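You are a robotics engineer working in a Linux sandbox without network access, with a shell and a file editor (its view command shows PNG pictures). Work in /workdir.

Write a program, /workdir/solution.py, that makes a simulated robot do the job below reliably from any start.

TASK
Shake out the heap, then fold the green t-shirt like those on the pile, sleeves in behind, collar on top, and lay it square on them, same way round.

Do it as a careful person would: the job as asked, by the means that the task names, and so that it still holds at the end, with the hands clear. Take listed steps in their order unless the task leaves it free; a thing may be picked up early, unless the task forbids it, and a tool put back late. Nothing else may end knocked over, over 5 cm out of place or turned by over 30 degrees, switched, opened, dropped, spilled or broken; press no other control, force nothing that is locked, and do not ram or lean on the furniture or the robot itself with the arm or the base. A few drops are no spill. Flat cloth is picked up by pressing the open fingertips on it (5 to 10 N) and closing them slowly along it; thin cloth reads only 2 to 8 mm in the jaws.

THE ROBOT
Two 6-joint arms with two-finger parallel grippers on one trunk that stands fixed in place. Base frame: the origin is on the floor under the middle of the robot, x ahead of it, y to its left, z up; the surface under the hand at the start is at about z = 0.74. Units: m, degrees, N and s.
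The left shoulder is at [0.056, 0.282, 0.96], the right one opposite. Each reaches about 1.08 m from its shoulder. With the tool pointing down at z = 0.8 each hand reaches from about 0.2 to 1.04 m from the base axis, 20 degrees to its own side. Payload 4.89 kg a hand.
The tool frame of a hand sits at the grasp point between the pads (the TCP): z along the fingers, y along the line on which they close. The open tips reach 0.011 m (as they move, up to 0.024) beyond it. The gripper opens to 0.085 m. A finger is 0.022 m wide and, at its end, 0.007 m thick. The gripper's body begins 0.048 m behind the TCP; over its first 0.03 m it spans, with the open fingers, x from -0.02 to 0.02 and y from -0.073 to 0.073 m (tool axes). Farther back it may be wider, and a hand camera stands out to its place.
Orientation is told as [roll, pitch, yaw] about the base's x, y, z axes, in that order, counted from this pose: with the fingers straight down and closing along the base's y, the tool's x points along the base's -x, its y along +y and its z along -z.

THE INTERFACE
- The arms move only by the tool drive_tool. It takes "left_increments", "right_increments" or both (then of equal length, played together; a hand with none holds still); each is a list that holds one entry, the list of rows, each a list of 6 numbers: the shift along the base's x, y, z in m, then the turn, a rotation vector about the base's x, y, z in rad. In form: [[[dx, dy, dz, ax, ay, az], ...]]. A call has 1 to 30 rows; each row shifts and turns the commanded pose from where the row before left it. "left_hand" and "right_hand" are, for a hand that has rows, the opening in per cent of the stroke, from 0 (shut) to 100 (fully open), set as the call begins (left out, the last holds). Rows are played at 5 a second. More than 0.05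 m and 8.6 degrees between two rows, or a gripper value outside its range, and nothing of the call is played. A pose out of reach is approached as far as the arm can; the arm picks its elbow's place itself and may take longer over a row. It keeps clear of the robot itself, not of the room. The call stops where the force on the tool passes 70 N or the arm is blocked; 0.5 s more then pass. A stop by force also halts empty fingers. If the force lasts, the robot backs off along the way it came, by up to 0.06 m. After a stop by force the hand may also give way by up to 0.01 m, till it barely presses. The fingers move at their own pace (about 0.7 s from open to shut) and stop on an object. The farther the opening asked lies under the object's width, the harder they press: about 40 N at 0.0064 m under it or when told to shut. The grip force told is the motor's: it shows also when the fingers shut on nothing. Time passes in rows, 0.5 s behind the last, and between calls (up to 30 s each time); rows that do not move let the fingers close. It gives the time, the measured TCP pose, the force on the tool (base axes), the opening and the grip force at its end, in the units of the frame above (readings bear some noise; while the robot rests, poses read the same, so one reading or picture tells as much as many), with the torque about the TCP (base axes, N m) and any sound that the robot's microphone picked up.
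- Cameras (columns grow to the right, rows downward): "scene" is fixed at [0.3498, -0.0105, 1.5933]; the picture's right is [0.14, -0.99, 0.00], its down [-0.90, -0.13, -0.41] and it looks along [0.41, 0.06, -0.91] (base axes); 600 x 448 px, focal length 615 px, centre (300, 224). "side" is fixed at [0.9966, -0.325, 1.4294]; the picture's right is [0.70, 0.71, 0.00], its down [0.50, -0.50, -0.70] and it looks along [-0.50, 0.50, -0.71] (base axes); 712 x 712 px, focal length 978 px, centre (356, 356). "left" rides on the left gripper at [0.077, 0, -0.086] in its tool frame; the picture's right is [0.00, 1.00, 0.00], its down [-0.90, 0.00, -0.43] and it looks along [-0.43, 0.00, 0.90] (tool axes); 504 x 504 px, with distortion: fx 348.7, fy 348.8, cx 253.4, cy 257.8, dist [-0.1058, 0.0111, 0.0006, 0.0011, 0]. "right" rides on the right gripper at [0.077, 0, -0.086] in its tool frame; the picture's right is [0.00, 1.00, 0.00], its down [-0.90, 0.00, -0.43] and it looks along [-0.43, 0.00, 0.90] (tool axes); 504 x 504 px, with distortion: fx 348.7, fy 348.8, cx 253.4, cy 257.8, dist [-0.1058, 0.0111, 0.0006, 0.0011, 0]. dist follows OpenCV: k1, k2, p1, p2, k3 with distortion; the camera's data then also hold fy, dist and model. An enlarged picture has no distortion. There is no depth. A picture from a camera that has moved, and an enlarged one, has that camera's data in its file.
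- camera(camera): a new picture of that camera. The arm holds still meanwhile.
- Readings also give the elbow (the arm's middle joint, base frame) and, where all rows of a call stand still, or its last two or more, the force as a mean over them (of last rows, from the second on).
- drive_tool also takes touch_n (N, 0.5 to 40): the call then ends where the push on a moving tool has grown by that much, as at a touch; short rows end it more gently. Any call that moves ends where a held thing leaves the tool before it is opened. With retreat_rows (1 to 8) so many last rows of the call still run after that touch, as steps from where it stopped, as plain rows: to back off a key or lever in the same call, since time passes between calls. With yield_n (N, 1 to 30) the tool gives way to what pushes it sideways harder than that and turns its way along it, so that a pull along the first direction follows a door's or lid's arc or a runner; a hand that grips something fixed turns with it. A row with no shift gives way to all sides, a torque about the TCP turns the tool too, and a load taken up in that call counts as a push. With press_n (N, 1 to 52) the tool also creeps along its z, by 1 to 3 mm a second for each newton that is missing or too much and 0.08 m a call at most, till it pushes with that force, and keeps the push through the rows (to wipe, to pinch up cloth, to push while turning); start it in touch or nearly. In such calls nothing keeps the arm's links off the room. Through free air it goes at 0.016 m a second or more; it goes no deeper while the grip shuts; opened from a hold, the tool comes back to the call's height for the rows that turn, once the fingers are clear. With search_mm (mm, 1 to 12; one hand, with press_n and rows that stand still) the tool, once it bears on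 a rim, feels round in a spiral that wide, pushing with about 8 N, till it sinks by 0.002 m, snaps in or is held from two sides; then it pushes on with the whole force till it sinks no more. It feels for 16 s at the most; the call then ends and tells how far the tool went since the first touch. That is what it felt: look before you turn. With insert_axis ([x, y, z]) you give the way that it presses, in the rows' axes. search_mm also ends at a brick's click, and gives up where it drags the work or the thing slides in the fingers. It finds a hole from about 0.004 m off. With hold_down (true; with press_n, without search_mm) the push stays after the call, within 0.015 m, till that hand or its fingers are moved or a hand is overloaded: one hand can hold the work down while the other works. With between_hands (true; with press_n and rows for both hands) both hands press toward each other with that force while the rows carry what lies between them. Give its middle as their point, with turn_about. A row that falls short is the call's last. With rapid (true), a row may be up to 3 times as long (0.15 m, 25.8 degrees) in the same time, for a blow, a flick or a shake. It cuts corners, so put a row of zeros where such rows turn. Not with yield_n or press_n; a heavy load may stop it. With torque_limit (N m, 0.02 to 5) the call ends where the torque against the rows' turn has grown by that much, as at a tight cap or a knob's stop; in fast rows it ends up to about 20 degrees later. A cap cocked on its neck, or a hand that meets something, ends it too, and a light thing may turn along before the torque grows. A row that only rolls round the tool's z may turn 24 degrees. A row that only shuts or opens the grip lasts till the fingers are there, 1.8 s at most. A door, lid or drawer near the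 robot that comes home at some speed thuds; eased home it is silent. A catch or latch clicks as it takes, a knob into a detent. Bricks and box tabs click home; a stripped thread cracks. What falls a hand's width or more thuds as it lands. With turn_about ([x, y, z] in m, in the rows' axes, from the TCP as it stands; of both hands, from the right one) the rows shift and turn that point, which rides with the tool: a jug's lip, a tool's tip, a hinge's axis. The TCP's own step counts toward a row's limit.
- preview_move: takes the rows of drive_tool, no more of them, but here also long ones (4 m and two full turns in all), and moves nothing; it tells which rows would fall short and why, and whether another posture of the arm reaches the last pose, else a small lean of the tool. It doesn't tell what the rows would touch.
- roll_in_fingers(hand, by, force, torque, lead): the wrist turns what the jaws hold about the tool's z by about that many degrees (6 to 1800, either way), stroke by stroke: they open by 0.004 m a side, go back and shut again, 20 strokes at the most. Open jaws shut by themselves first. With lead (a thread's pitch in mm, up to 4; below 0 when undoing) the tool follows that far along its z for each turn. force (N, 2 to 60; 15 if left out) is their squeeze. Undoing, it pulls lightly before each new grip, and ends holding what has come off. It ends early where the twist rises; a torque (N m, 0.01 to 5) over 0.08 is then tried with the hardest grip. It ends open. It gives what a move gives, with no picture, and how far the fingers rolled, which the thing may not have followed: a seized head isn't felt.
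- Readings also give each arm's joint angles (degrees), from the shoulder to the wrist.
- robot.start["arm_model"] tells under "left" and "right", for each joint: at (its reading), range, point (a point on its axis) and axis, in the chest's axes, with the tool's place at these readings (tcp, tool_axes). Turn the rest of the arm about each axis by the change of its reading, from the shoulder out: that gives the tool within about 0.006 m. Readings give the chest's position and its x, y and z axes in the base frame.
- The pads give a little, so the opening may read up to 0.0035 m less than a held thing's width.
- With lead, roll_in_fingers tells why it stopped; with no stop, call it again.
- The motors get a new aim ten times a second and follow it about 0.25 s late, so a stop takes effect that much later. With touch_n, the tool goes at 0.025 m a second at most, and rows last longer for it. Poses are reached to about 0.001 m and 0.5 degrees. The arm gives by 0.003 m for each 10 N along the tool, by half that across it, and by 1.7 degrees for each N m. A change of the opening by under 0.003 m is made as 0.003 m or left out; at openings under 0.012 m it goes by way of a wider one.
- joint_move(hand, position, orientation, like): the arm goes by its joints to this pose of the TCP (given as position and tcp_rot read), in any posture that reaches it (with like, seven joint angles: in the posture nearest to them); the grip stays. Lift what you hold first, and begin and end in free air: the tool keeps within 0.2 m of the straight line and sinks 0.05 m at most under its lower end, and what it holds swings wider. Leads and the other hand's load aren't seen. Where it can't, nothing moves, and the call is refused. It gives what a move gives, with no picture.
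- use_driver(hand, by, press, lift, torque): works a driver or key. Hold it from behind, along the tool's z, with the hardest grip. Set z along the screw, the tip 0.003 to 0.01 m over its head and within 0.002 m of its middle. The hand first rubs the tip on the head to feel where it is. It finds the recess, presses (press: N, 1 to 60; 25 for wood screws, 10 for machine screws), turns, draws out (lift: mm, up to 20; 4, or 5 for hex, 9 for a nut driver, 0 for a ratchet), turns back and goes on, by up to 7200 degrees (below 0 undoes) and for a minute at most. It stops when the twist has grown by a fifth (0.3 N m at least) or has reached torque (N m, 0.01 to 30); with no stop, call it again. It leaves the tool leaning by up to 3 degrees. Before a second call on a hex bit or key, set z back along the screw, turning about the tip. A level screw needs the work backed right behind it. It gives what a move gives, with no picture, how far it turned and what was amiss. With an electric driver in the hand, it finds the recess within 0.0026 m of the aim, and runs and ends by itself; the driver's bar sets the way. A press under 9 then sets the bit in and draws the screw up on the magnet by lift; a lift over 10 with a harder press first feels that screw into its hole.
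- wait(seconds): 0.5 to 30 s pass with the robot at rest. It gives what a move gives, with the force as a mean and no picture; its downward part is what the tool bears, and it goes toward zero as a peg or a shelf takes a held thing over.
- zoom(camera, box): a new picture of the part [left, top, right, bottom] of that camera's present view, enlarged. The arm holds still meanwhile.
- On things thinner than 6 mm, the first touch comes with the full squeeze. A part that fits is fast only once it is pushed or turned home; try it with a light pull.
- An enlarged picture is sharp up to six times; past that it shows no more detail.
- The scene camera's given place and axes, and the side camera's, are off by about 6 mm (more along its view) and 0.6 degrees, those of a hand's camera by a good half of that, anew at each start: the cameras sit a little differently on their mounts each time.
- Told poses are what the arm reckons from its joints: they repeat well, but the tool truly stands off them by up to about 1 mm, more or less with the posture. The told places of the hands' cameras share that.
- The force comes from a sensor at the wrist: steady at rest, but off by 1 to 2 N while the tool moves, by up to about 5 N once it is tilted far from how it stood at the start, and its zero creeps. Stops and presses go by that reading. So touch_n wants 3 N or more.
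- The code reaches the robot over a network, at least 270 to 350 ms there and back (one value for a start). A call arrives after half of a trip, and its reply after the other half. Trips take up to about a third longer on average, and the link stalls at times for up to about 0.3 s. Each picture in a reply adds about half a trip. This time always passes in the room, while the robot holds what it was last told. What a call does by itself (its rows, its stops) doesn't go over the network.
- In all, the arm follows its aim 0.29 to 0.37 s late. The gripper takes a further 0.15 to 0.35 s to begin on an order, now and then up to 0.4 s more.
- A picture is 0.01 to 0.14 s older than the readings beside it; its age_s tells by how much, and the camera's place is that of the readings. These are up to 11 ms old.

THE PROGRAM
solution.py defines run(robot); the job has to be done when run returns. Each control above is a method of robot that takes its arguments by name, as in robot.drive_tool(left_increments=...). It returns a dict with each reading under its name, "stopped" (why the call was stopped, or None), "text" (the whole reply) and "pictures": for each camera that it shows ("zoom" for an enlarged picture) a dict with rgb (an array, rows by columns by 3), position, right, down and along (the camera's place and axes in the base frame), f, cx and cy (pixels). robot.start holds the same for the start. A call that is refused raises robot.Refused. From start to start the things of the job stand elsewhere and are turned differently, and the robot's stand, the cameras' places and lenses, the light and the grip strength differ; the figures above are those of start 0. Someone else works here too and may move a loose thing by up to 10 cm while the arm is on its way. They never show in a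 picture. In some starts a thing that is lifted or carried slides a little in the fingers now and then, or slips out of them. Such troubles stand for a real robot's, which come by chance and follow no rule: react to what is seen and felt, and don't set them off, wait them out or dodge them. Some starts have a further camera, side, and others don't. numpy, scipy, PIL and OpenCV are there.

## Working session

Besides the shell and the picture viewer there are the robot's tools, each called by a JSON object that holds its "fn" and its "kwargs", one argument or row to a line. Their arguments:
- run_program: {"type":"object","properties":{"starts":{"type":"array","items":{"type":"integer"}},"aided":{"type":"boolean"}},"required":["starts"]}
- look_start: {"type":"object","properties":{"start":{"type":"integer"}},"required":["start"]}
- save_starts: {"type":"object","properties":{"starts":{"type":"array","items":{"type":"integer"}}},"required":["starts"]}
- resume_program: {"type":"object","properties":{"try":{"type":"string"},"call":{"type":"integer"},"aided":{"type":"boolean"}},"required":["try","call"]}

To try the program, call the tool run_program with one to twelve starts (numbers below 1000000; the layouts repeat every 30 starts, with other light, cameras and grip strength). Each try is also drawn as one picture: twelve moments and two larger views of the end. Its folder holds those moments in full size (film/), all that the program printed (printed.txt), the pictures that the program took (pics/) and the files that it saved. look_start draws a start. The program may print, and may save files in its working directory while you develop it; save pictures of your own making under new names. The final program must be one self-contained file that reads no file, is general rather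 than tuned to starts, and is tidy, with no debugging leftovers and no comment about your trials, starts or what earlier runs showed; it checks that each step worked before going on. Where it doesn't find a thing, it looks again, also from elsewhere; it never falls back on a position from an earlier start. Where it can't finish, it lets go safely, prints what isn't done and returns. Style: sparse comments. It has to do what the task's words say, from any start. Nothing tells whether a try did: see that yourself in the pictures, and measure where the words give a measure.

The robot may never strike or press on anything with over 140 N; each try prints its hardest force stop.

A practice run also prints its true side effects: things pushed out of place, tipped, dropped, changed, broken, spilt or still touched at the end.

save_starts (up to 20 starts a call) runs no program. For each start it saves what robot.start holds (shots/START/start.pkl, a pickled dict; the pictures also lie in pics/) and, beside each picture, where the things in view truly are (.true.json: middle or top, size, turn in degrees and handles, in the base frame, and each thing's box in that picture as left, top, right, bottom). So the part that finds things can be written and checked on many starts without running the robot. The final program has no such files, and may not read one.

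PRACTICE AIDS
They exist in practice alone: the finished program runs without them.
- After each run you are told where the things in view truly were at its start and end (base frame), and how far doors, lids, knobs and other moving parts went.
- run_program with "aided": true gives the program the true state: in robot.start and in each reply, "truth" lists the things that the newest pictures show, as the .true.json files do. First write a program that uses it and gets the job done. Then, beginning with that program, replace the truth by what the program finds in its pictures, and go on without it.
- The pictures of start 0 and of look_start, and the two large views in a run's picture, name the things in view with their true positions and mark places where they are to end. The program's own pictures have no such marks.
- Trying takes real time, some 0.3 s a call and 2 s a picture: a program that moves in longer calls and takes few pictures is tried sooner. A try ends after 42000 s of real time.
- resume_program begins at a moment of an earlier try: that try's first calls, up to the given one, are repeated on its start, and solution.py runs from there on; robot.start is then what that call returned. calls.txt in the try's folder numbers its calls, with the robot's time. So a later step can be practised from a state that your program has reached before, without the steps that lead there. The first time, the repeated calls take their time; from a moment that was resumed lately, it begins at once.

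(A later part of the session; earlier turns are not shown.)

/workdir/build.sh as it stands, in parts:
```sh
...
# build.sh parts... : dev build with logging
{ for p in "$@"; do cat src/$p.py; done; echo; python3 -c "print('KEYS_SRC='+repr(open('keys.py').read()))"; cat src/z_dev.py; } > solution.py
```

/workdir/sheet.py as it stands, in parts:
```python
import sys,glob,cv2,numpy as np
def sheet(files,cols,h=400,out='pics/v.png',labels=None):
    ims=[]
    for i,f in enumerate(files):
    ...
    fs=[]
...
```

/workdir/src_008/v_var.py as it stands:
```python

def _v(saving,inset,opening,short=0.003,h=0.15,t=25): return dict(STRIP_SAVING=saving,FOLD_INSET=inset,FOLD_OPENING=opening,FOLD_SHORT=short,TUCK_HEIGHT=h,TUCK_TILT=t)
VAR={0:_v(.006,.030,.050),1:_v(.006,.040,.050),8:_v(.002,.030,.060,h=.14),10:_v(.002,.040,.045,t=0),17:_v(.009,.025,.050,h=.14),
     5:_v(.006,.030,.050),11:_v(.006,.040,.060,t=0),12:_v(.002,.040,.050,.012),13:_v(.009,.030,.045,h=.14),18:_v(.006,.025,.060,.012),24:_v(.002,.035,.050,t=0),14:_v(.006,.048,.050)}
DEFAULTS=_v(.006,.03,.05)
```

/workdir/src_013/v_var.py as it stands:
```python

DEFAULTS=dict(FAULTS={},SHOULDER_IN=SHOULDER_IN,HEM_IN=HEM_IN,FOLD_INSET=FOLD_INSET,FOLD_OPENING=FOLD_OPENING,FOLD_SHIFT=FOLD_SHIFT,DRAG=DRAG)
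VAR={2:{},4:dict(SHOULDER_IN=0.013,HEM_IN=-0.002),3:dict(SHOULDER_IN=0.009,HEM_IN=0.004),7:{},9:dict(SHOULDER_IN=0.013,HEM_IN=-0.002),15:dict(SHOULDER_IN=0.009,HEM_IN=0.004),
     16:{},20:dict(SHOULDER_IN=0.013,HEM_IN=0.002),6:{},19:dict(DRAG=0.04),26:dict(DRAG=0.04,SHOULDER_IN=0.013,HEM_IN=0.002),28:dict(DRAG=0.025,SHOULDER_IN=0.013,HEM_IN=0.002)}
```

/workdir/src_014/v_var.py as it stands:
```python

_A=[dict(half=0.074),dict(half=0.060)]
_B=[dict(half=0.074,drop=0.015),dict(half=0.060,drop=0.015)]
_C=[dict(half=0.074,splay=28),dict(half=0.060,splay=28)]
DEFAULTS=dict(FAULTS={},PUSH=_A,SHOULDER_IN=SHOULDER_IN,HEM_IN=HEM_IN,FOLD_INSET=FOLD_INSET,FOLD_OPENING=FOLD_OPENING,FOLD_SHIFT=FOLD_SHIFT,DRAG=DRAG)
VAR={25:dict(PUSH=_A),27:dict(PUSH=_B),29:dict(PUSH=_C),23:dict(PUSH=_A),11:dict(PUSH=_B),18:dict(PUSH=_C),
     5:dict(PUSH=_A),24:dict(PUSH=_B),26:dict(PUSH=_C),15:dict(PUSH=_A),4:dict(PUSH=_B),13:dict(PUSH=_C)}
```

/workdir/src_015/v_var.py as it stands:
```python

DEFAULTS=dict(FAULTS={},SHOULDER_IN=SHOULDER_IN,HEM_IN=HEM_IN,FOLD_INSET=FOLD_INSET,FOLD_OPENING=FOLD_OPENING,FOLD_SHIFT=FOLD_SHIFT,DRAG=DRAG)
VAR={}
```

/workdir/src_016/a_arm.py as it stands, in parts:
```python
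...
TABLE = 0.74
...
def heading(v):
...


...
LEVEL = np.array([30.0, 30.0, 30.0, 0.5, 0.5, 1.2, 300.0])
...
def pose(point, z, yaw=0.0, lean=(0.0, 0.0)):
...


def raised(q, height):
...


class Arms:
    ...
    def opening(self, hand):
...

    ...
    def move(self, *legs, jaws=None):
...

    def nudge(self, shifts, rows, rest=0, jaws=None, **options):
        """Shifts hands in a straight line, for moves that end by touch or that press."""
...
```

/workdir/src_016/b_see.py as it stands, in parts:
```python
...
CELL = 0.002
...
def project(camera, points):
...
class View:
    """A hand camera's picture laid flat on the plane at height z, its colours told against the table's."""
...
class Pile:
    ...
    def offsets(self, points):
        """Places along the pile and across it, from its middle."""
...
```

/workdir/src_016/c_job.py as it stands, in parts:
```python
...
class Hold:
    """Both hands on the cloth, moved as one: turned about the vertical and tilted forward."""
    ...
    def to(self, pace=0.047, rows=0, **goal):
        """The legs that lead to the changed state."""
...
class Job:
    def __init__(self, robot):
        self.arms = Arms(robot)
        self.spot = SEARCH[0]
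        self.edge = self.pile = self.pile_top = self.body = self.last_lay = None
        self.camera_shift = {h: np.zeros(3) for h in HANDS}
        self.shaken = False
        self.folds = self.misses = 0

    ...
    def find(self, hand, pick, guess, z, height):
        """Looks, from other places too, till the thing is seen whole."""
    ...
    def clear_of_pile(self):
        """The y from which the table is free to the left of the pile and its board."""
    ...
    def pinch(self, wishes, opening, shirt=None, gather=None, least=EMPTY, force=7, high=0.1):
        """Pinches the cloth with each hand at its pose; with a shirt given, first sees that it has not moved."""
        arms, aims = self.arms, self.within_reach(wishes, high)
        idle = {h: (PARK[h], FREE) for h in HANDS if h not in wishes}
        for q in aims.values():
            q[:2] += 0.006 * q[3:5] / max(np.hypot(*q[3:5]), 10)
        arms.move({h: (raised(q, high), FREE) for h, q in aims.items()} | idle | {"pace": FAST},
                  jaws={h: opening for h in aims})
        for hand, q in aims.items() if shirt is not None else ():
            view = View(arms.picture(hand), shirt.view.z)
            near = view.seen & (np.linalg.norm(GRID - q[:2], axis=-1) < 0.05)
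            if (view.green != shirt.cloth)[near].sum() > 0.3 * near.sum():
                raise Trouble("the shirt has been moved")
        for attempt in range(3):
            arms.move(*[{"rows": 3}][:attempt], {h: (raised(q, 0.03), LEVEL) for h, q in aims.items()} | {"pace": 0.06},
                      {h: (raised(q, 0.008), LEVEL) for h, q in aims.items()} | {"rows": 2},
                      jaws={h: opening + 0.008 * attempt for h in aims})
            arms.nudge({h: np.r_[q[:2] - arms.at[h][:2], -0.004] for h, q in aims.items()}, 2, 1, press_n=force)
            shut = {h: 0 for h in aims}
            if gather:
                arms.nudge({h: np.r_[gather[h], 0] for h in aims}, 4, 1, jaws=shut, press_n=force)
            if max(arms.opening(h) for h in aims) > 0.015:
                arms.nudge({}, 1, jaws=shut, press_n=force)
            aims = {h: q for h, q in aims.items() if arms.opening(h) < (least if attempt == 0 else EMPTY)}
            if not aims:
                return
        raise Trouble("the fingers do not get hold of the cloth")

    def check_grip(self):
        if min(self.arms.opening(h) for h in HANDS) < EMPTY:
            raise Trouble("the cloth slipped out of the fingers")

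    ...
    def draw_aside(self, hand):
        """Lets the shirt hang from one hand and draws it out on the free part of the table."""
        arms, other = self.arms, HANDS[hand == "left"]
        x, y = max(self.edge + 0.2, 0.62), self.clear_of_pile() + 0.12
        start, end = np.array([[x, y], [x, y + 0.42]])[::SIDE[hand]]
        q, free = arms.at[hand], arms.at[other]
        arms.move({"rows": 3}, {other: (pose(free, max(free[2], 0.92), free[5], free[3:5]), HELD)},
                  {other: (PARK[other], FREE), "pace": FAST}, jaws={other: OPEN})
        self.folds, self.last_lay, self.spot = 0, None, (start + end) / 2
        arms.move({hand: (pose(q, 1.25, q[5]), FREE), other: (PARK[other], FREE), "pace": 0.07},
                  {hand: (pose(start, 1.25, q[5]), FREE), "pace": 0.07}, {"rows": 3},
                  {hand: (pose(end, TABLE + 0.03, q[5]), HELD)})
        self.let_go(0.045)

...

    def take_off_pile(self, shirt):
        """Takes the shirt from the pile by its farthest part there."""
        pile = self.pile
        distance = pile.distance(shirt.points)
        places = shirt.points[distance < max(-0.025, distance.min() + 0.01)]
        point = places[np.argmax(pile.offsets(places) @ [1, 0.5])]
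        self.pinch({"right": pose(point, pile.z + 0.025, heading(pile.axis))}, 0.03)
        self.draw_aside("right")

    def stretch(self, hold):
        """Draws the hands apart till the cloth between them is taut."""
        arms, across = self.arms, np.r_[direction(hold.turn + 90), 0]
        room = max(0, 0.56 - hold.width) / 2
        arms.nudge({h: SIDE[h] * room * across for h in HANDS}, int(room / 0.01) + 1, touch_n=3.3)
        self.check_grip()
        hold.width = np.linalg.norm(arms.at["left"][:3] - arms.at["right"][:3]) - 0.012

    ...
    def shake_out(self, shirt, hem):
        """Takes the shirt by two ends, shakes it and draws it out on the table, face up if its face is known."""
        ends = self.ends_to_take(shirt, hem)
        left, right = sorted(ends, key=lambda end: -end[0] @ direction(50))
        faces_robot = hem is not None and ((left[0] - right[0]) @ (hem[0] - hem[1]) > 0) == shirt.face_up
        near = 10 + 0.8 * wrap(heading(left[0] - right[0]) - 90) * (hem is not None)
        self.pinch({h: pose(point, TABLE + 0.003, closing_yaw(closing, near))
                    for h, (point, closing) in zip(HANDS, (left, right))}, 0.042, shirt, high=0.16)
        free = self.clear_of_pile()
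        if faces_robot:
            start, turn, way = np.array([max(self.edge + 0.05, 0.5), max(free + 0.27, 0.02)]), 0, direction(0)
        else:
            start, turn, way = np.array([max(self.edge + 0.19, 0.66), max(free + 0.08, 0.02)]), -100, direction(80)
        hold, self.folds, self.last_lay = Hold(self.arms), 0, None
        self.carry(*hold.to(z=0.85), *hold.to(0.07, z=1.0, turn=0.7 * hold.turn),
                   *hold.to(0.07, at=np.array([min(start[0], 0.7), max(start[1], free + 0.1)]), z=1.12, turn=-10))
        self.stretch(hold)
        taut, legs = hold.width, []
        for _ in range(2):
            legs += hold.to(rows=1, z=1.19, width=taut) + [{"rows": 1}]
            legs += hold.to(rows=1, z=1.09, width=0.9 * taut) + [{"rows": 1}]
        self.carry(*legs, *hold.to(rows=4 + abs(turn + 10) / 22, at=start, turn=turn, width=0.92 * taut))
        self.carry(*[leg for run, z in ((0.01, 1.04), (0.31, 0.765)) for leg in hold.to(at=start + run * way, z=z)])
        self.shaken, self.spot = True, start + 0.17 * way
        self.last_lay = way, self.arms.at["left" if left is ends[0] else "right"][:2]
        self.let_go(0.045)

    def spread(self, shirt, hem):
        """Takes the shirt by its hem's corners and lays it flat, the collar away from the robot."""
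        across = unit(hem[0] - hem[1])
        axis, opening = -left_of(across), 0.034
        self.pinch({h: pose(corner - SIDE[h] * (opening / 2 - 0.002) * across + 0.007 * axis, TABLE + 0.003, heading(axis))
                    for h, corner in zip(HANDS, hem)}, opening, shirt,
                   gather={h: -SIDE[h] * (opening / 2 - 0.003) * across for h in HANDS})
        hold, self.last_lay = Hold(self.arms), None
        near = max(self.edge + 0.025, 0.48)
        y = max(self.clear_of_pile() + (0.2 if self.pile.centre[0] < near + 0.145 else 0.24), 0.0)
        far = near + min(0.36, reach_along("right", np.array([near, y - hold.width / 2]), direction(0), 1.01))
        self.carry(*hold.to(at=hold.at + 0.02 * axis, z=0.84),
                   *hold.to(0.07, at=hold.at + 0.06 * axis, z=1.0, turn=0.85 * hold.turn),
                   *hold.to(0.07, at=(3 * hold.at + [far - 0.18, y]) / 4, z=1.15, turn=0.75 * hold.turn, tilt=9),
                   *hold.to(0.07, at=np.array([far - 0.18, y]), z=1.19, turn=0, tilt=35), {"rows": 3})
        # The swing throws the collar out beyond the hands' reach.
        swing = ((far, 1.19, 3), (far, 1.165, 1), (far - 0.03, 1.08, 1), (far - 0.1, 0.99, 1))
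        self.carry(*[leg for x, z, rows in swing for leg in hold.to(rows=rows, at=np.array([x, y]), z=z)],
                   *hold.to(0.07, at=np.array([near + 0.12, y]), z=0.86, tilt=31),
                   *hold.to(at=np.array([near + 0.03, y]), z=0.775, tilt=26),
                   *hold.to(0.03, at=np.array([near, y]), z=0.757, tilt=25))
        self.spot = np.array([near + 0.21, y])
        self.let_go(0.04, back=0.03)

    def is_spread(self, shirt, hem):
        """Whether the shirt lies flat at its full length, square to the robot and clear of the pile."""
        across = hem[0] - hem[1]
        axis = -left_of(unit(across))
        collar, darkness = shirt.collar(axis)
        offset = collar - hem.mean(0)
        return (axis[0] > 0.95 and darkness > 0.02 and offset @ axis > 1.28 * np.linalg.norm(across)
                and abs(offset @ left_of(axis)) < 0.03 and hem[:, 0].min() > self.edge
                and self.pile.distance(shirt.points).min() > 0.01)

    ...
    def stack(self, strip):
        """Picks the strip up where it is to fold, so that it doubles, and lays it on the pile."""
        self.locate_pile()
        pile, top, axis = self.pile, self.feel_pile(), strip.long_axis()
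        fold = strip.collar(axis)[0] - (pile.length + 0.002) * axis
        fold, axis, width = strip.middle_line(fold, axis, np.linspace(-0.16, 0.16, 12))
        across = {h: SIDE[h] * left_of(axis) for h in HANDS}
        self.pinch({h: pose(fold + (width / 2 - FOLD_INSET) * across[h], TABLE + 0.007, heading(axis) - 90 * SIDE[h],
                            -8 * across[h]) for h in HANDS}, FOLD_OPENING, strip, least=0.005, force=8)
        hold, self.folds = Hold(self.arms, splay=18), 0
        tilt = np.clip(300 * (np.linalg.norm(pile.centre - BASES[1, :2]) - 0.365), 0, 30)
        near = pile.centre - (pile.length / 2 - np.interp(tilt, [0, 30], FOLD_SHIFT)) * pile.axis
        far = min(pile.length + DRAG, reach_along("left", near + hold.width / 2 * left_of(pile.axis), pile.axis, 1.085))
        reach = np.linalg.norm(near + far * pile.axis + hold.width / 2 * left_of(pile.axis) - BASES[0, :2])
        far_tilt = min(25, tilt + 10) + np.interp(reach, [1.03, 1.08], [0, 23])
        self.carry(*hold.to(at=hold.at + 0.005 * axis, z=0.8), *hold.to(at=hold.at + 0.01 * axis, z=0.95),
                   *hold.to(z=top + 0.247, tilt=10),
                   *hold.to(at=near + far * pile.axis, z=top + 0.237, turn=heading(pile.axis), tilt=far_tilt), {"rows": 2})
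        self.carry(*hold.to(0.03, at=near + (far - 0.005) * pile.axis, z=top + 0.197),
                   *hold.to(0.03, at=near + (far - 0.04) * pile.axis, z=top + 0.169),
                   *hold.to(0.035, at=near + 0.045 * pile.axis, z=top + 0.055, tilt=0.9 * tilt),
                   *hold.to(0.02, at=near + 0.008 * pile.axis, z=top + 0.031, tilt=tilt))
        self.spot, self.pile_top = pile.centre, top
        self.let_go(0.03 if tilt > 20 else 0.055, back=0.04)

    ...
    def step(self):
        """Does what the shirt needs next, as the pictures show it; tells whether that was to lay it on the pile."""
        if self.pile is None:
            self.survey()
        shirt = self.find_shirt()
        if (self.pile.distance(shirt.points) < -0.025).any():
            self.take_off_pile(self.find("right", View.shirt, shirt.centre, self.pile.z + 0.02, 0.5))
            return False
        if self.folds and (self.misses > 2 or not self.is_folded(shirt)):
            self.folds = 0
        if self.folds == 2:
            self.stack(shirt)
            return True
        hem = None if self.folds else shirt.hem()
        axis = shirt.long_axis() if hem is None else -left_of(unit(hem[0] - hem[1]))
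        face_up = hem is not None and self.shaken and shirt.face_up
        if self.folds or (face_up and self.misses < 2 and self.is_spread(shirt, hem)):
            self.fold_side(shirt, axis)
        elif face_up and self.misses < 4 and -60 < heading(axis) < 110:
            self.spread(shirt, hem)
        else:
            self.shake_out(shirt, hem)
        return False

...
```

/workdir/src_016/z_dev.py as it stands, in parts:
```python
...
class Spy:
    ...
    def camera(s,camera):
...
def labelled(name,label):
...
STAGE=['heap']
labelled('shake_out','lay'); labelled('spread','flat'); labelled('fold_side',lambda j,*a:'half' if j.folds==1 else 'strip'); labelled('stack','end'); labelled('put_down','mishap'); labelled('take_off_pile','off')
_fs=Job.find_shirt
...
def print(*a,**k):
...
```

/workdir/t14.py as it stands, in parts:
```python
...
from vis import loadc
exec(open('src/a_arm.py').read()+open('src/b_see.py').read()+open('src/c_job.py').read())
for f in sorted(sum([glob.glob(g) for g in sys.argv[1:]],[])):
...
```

View /workdir/pics/v.png

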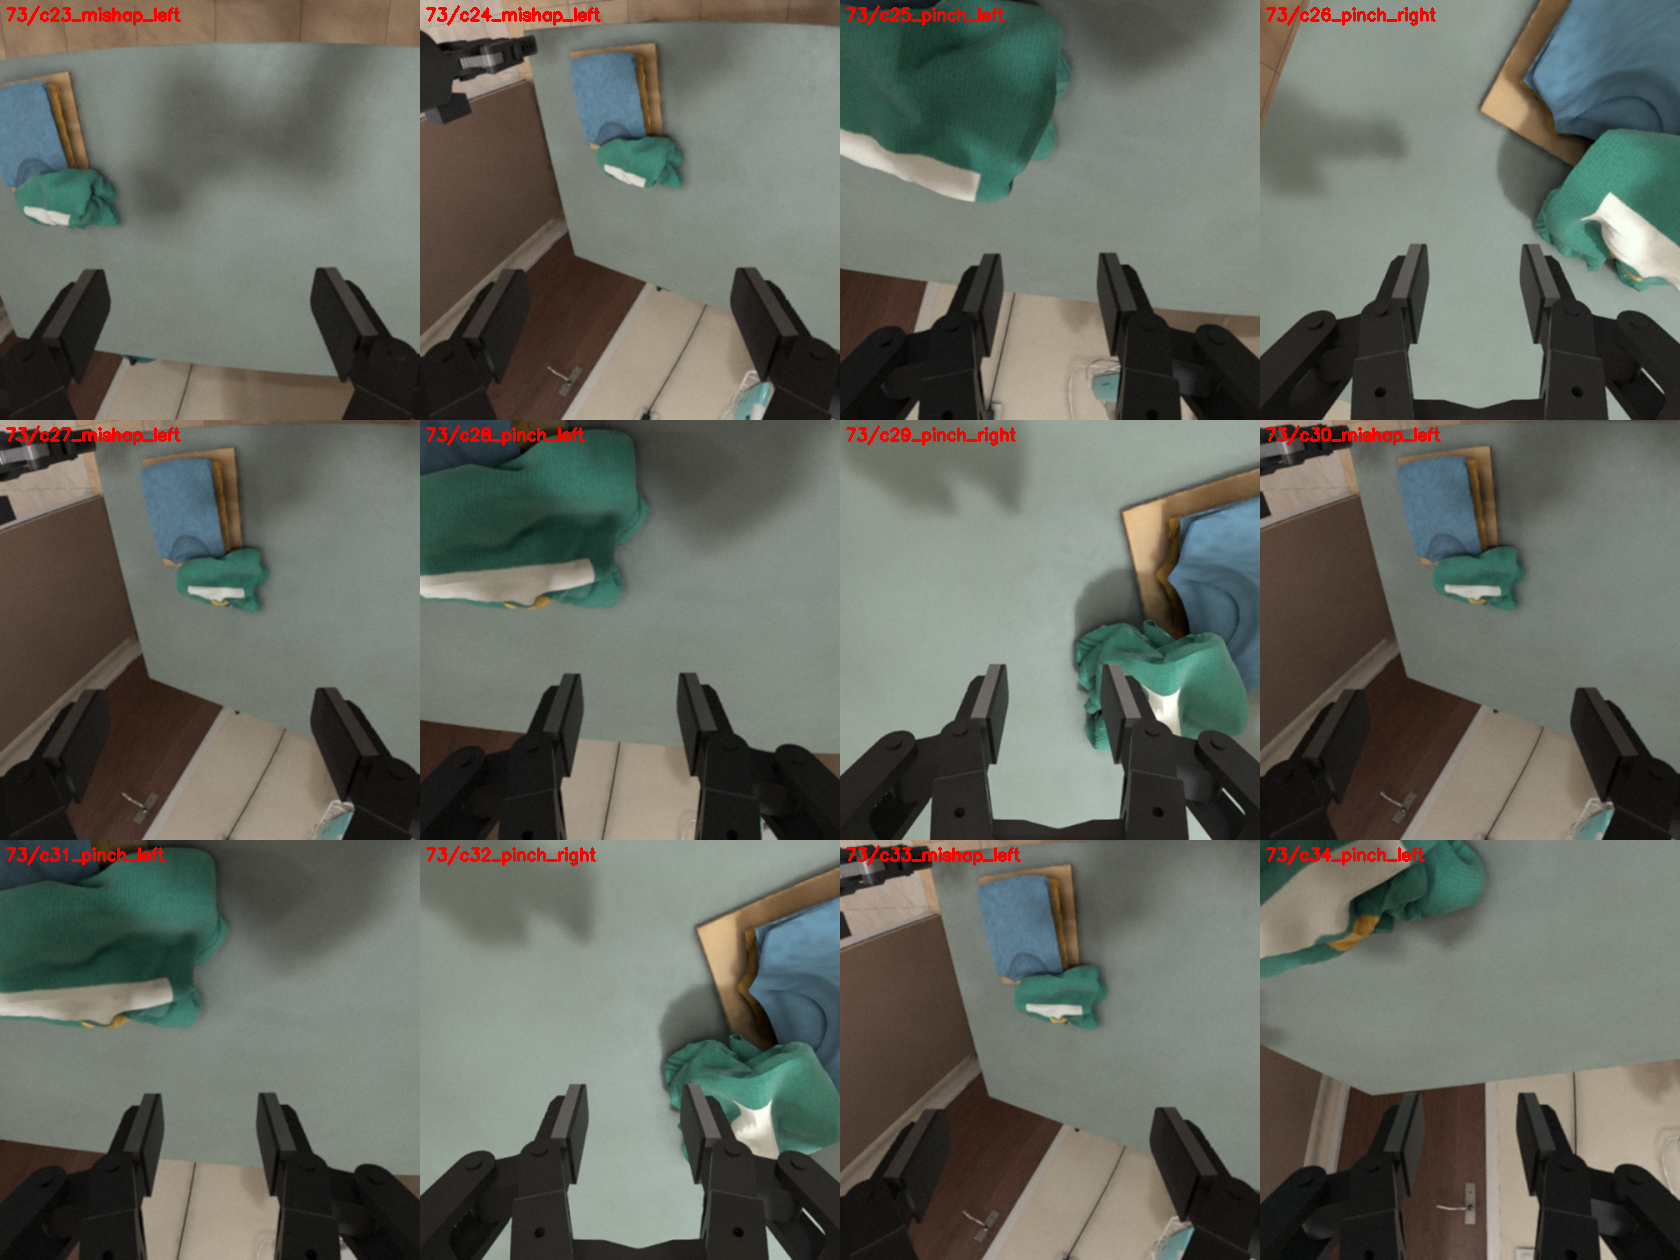

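```bash
cd /workdir && export OMP_NUM_THREADS=1 && python3 - <<'EOF'
s=open('src/c_job.py').read()
old=s[s.index("    def take_off_pile(self, shirt):"):s.index("    def stretch(self, hold):")]
new='''    def fetch(self, guess):
        """Takes the shirt with the nearer hand, from the pile too, and draws it out on the free table."""
        pile, hand = self.pile, "right" if guess[1] < max(0, self.clear_of_pile()) else "left"
        shirt = self.find(hand, View.shirt, guess, pile.z + 0.01, 0.5)
        distance, depth = pile.distance(shirt.points), CELL * ndi.distance_transform_edt(shirt.mask)[shirt.mask]
        on_pile = (distance < -0.025) & (depth > 0.012)
        if on_pile.any():
            places = shirt.points[on_pile]
            point, z = places[np.argmax(pile.offsets(places) @ [1, 0.5])], pile.z + 0.025
        else:
            room = np.min([depth, distance - 0.035, shirt.points[:, 0] - self.edge], axis=0)
            point, z = shirt.points[np.argmax(room)], TABLE + 0.025
        self.pinch({hand: pose(point, z, heading(pile.axis))}, 0.03)
        self.draw_aside(hand)

'''
s=s.replace(old,new)
s=s.replace("""        if (self.pile.distance(shirt.points) < -0.025).any():
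            self.take_off_pile(self.find("right", View.shirt, shirt.centre, self.pile.z + 0.02, 0.5))
            return False
""","""        astray = self.pile.distance(shirt.points).min() < -0.025 or shirt.centre[1] < self.clear_of_pile()
        if astray or self.misses in (5, 8):
            self.fetch(shirt.centre)
            return False
""")
s=s.replace("""        face_up = hem is not None and self.shaken and shirt.face_up
""","""        # A shirt that was just laid face up may have its collar end lying over the print.
        face_up = hem is not None and self.shaken and (shirt.face_up or self.turned_up)
""")
s=s.replace("""        return (axis[0] > 0.95 and darkness > 0.02 and offset""","""        return (shirt.face_up and axis[0] > 0.95 and darkness > 0.02 and offset""")
s=s.replace("        self.shaken = False\n","        self.shaken = self.turned_up = False\n")
s=s.replace("        self.shaken, self.spot = True, start + 0.17 * way\n","        self.shaken, self.turned_up, self.spot = True, hem is not None, start + 0.17 * way\n")
s=s.replace("        hold, self.folds, self.last_lay = Hold(self.arms), 0, None\n","        hold = self.pick_up()\n")
s=s.replace("        hold, self.last_lay = Hold(self.arms), None\n","        hold = self.pick_up()\n")
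s=s.replace("        self.folds, self.last_lay, self.spot = 0, None, (start + end) / 2\n","        self.forget()\n        self.spot = (start + end) / 2\n")
s=s.replace("        hold = self.pick_up()\n","        hold = Hold(self.arms)\n        self.forget()\n")
s=s.replace("        hold, self.folds = Hold(self.arms, splay=18), 0\n","        hold = Hold(self.arms, splay=18)\n        self.forget()\n")
s=s.replace("    def check_grip(self):\n",'''    def forget(self):
        """Drops what was known of how the shirt lay, as it is lifted."""
        self.folds, self.last_lay, self.turned_up = 0, None, False

    def check_grip(self):
''')
s=s.replace("for hand, q in aims.items() if shirt is not None else ():","for hand, q in aims.items() if shirt is not None and self.misses < 2 else ():")
open('src/c_job.py','w').write(s)
s=open('src/z_dev.py').read().replace("labelled('take_off_pile','off')","labelled('fetch','off')")
open('src/z_dev.py','w').write(s)
EOF
cat > src/x_pinch.py <<'EOF'

def snap(robot,tag):
    for cam in ('left','right'):
        cv2.imwrite(f'x_{tag}_{cam}.png',robot.camera(camera=cam)['pictures'][cam]['rgb'][:,:,::-1])
    p=robot.camera(camera='side')['pictures']['side']; u,v=project(p,np.array([0.796,0.03,0.78]))
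    box=[int(u-130),int(v-130),int(u+130),int(v+130)]
    cv2.imwrite(f'x_{tag}_side.png',robot.zoom(camera='side',box=box)['pictures']['zoom']['rgb'][:,:,::-1])
def one(arms,aims,opening,force,again=False):
    arms.move(*[{"rows": 3}][:int(again)], {h: (raised(q, 0.03), LEVEL) for h, q in aims.items()} | {"pace": 0.06},
              {h: (raised(q, 0.008), LEVEL) for h, q in aims.items()} | {"rows": 2}, jaws={h: opening for h in aims})
    arms.nudge({h: np.r_[q[:2] - arms.at[h][:2], -0.004] for h, q in aims.items()}, 2, 1, press_n=force)
    arms.nudge({}, 1, jaws={h:0 for h in aims}, press_n=force)
    print({h:(arms.at[h].round(3).tolist(),arms.opening(h),arms.reading[h+'_ft_force']) for h in aims},opening,force)
L=np.array([0.795,0.090,0.751,1,-17,-89]); R=np.array([0.798,-0.029,0.751,0,16,92])
def run(robot):
    arms=Arms(robot)
    one(arms,{'left':L,'right':R},0.06,8)
    snap(robot,'a')
    hold=Hold(arms,splay=18); arms.move(*hold.to(z=0.8)); snap(robot,'b'); arms.move(*hold.to(z=0.9)); snap(robot,'c')
EOF
cat src/a_arm.py src/b_see.py src/c_job.py src/x_pinch.py > solution.py; python3 -c "exec(open('solution.py').read())"; sed -n '78,84p' runs/016_start77/calls.txt | cut -c1-160
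```

```text
78 164.2 s camera
79 164.8 s camera
80 166.7 s drive_tool
81 168.2 s drive_tool
82 174.2 s drive_tool
83 176.7 s drive_tool
84 178.2 s drive_tool
```

{"fn": "resume_program", "kwargs": {
  "try": "016_start77",
  "call": 79,
  "aided": true
}}

```text
start 77: the program ran to its end; ended at 183 s after 17 calls; force stops 0; side effects: child tee is still touched; picture: runs/017_start77/film.png
truly, at the start (base frame, m): green t-shirt middle [0.803, 0.079, 0.772], its own corners (two of the hem, then the upper outer ends) [[0.724, 0.075, 0.741], [0.796, 0.084, 0.741], [0.852, -0.019, 0.741], [0.748, 0.156, 0.741]], the middle of its top edge [0.887, 0.057, 0.745], 21% lying open; folded blue t-shirt middle [0.694, -0.305, 0.779], turned -85.0 degrees; folded yellow t-shirt middle [0.706, -0.298, 0.758], turned -88.0 degrees; linen board middle [0.698, -0.3, 0.744], turned -86.0 degrees
truly, at the end (base frame, m): green t-shirt middle [0.788, 0.024, 0.816], its own corners (two of the hem, then the upper outer ends) [[0.689, 0.054, 0.742], [0.69, 0.009, 0.747], [0.799, 0.028, 0.761], [0.779, 0.05, 0.775]], the middle of its top edge [0.879, 0.01, 0.742], 25% lying open; folded blue t-shirt middle [0.694, -0.305, 0.779], turned -85.0 degrees; folded yellow t-shirt middle [0.706, -0.298, 0.758], turned -88.0 degrees; linen board middle [0.698, -0.3, 0.744], turned -86.0 degrees
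{'left': ([0.796, 0.087, 0.747, 0.639, -17.391, -88.854], 0.0039, [-1.9, 2.1, 7.4]), 'right': ([0.798, -0.027, 0.749, -0.528, 16.392, 92.186], 0.0073, [0.1, 0.1, 8.3])} 0.06 8
```

```bash
cd /workdir && export OMP_NUM_THREADS=1 && python3 sheet.py 3 480 'runs/017_start77/x_*.png'
```

```text
(no output)
```

View /workdir/pics/v.png

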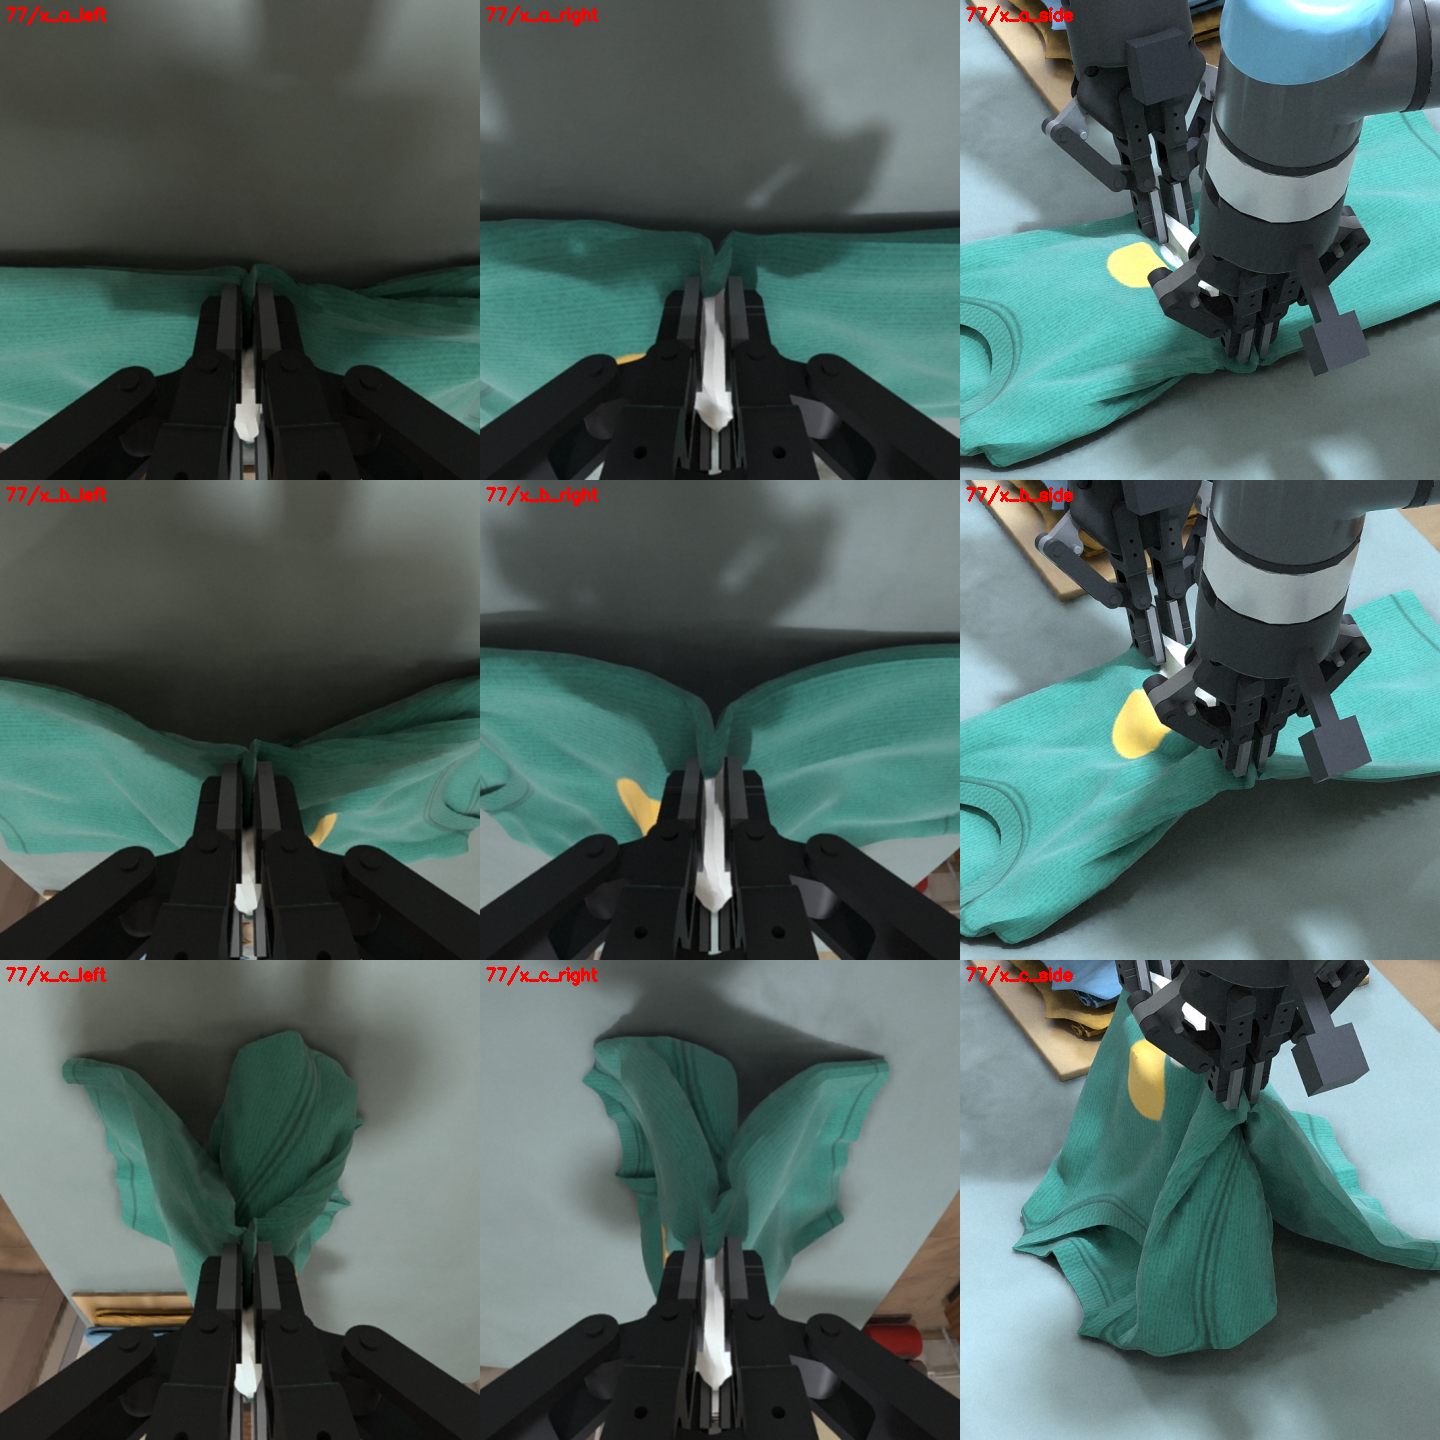

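```bash
cd /workdir && ls && ls src && wc -l src/*.py && cat build.sh && cat src/x_pinch.py && cat src/v_var.py
```

```text
build.sh
dry.py
dry2.py
dry3.py
dry4.py
e1.py
e2.py
keys.py
lay.py
lib0.py
lib1.py
lib2.py
meas.py
pics
runs
sheet.py
shots
solution.py
src
src_008
src_013
src_014
src_015
src_016
st1.py
start0
t10.py
t11.py
t12.py
t13.py
t14.py
t15.py
t2.py
t3.py
t4.py
t5.py
t6.py
t7.py
t8.py
t9.py
t_plan.py
tp.py
tv.py
vis.py
xb.sh
a_arm.py
b_exp.py
b_see.py
c_job.py
v_var.py
x_exp.py
x_par.py
x_pats.py
x_pinch.py
z_dev.py
  293 src/a_arm.py
  249 src/b_exp.py
  190 src/b_see.py
  494 src/c_job.py
    3 src/v_var.py
   36 src/x_exp.py
    2 src/x_par.py
    5 src/x_pats.py
   19 src/x_pinch.py
   72 src/z_dev.py
 1363 total
#!/bin/bash
# build.sh parts... : dev build with logging
{ for p in "$@"; do cat src/$p.py; done; echo; python3 -c "print('KEYS_SRC='+repr(open('keys.py').read()))"; cat src/z_dev.py; } > solution.py

def snap(robot,tag):
    for cam in ('left','right'):
        cv2.imwrite(f'x_{tag}_{cam}.png',robot.camera(camera=cam)['pictures'][cam]['rgb'][:,:,::-1])
    p=robot.camera(camera='side')['pictures']['side']; u,v=project(p,np.array([0.796,0.03,0.78]))
    box=[int(u-130),int(v-130),int(u+130),int(v+130)]
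    cv2.imwrite(f'x_{tag}_side.png',robot.zoom(camera='side',box=box)['pictures']['zoom']['rgb'][:,:,::-1])
def one(arms,aims,opening,force,again=False):
    arms.move(*[{"rows": 3}][:int(again)], {h: (raised(q, 0.03), LEVEL) for h, q in aims.items()} | {"pace": 0.06},
              {h: (raised(q, 0.008), LEVEL) for h, q in aims.items()} | {"rows": 2}, jaws={h: opening for h in aims})
    arms.nudge({h: np.r_[q[:2] - arms.at[h][:2], -0.004] for h, q in aims.items()}, 2, 1, press_n=force)
    arms.nudge({}, 1, jaws={h:0 for h in aims}, press_n=force)
    print({h:(arms.at[h].round(3).tolist(),arms.opening(h),arms.reading[h+'_ft_force']) for h in aims},opening,force)
L=np.array([0.795,0.090,0.751,1,-17,-89]); R=np.array([0.798,-0.029,0.751,0,16,92])
def run(robot):
    arms=Arms(robot)
    one(arms,{'left':L,'right':R},0.06,8)
    snap(robot,'a')
    hold=Hold(arms,splay=18); arms.move(*hold.to(z=0.8)); snap(robot,'b'); arms.move(*hold.to(z=0.9)); snap(robot,'c')

DEFAULTS=dict(FAULTS={},SPRING=SPRING,FOLD_INSET=FOLD_INSET,FOLD_OPENING=FOLD_OPENING,FOLD_SHIFT=FOLD_SHIFT,DRAG=DRAG,PATS=PATS)
VAR={6:dict(FAULTS={('stack',1):(['left'],0.5)}),9:dict(FAULTS={('spread',1):(['left','right'],0.7)}),13:dict(FAULTS={('stack',1):(['left','right'],0.8)}),18:dict(FAULTS={('fold_side',2):(['right'],0.35)})}
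```

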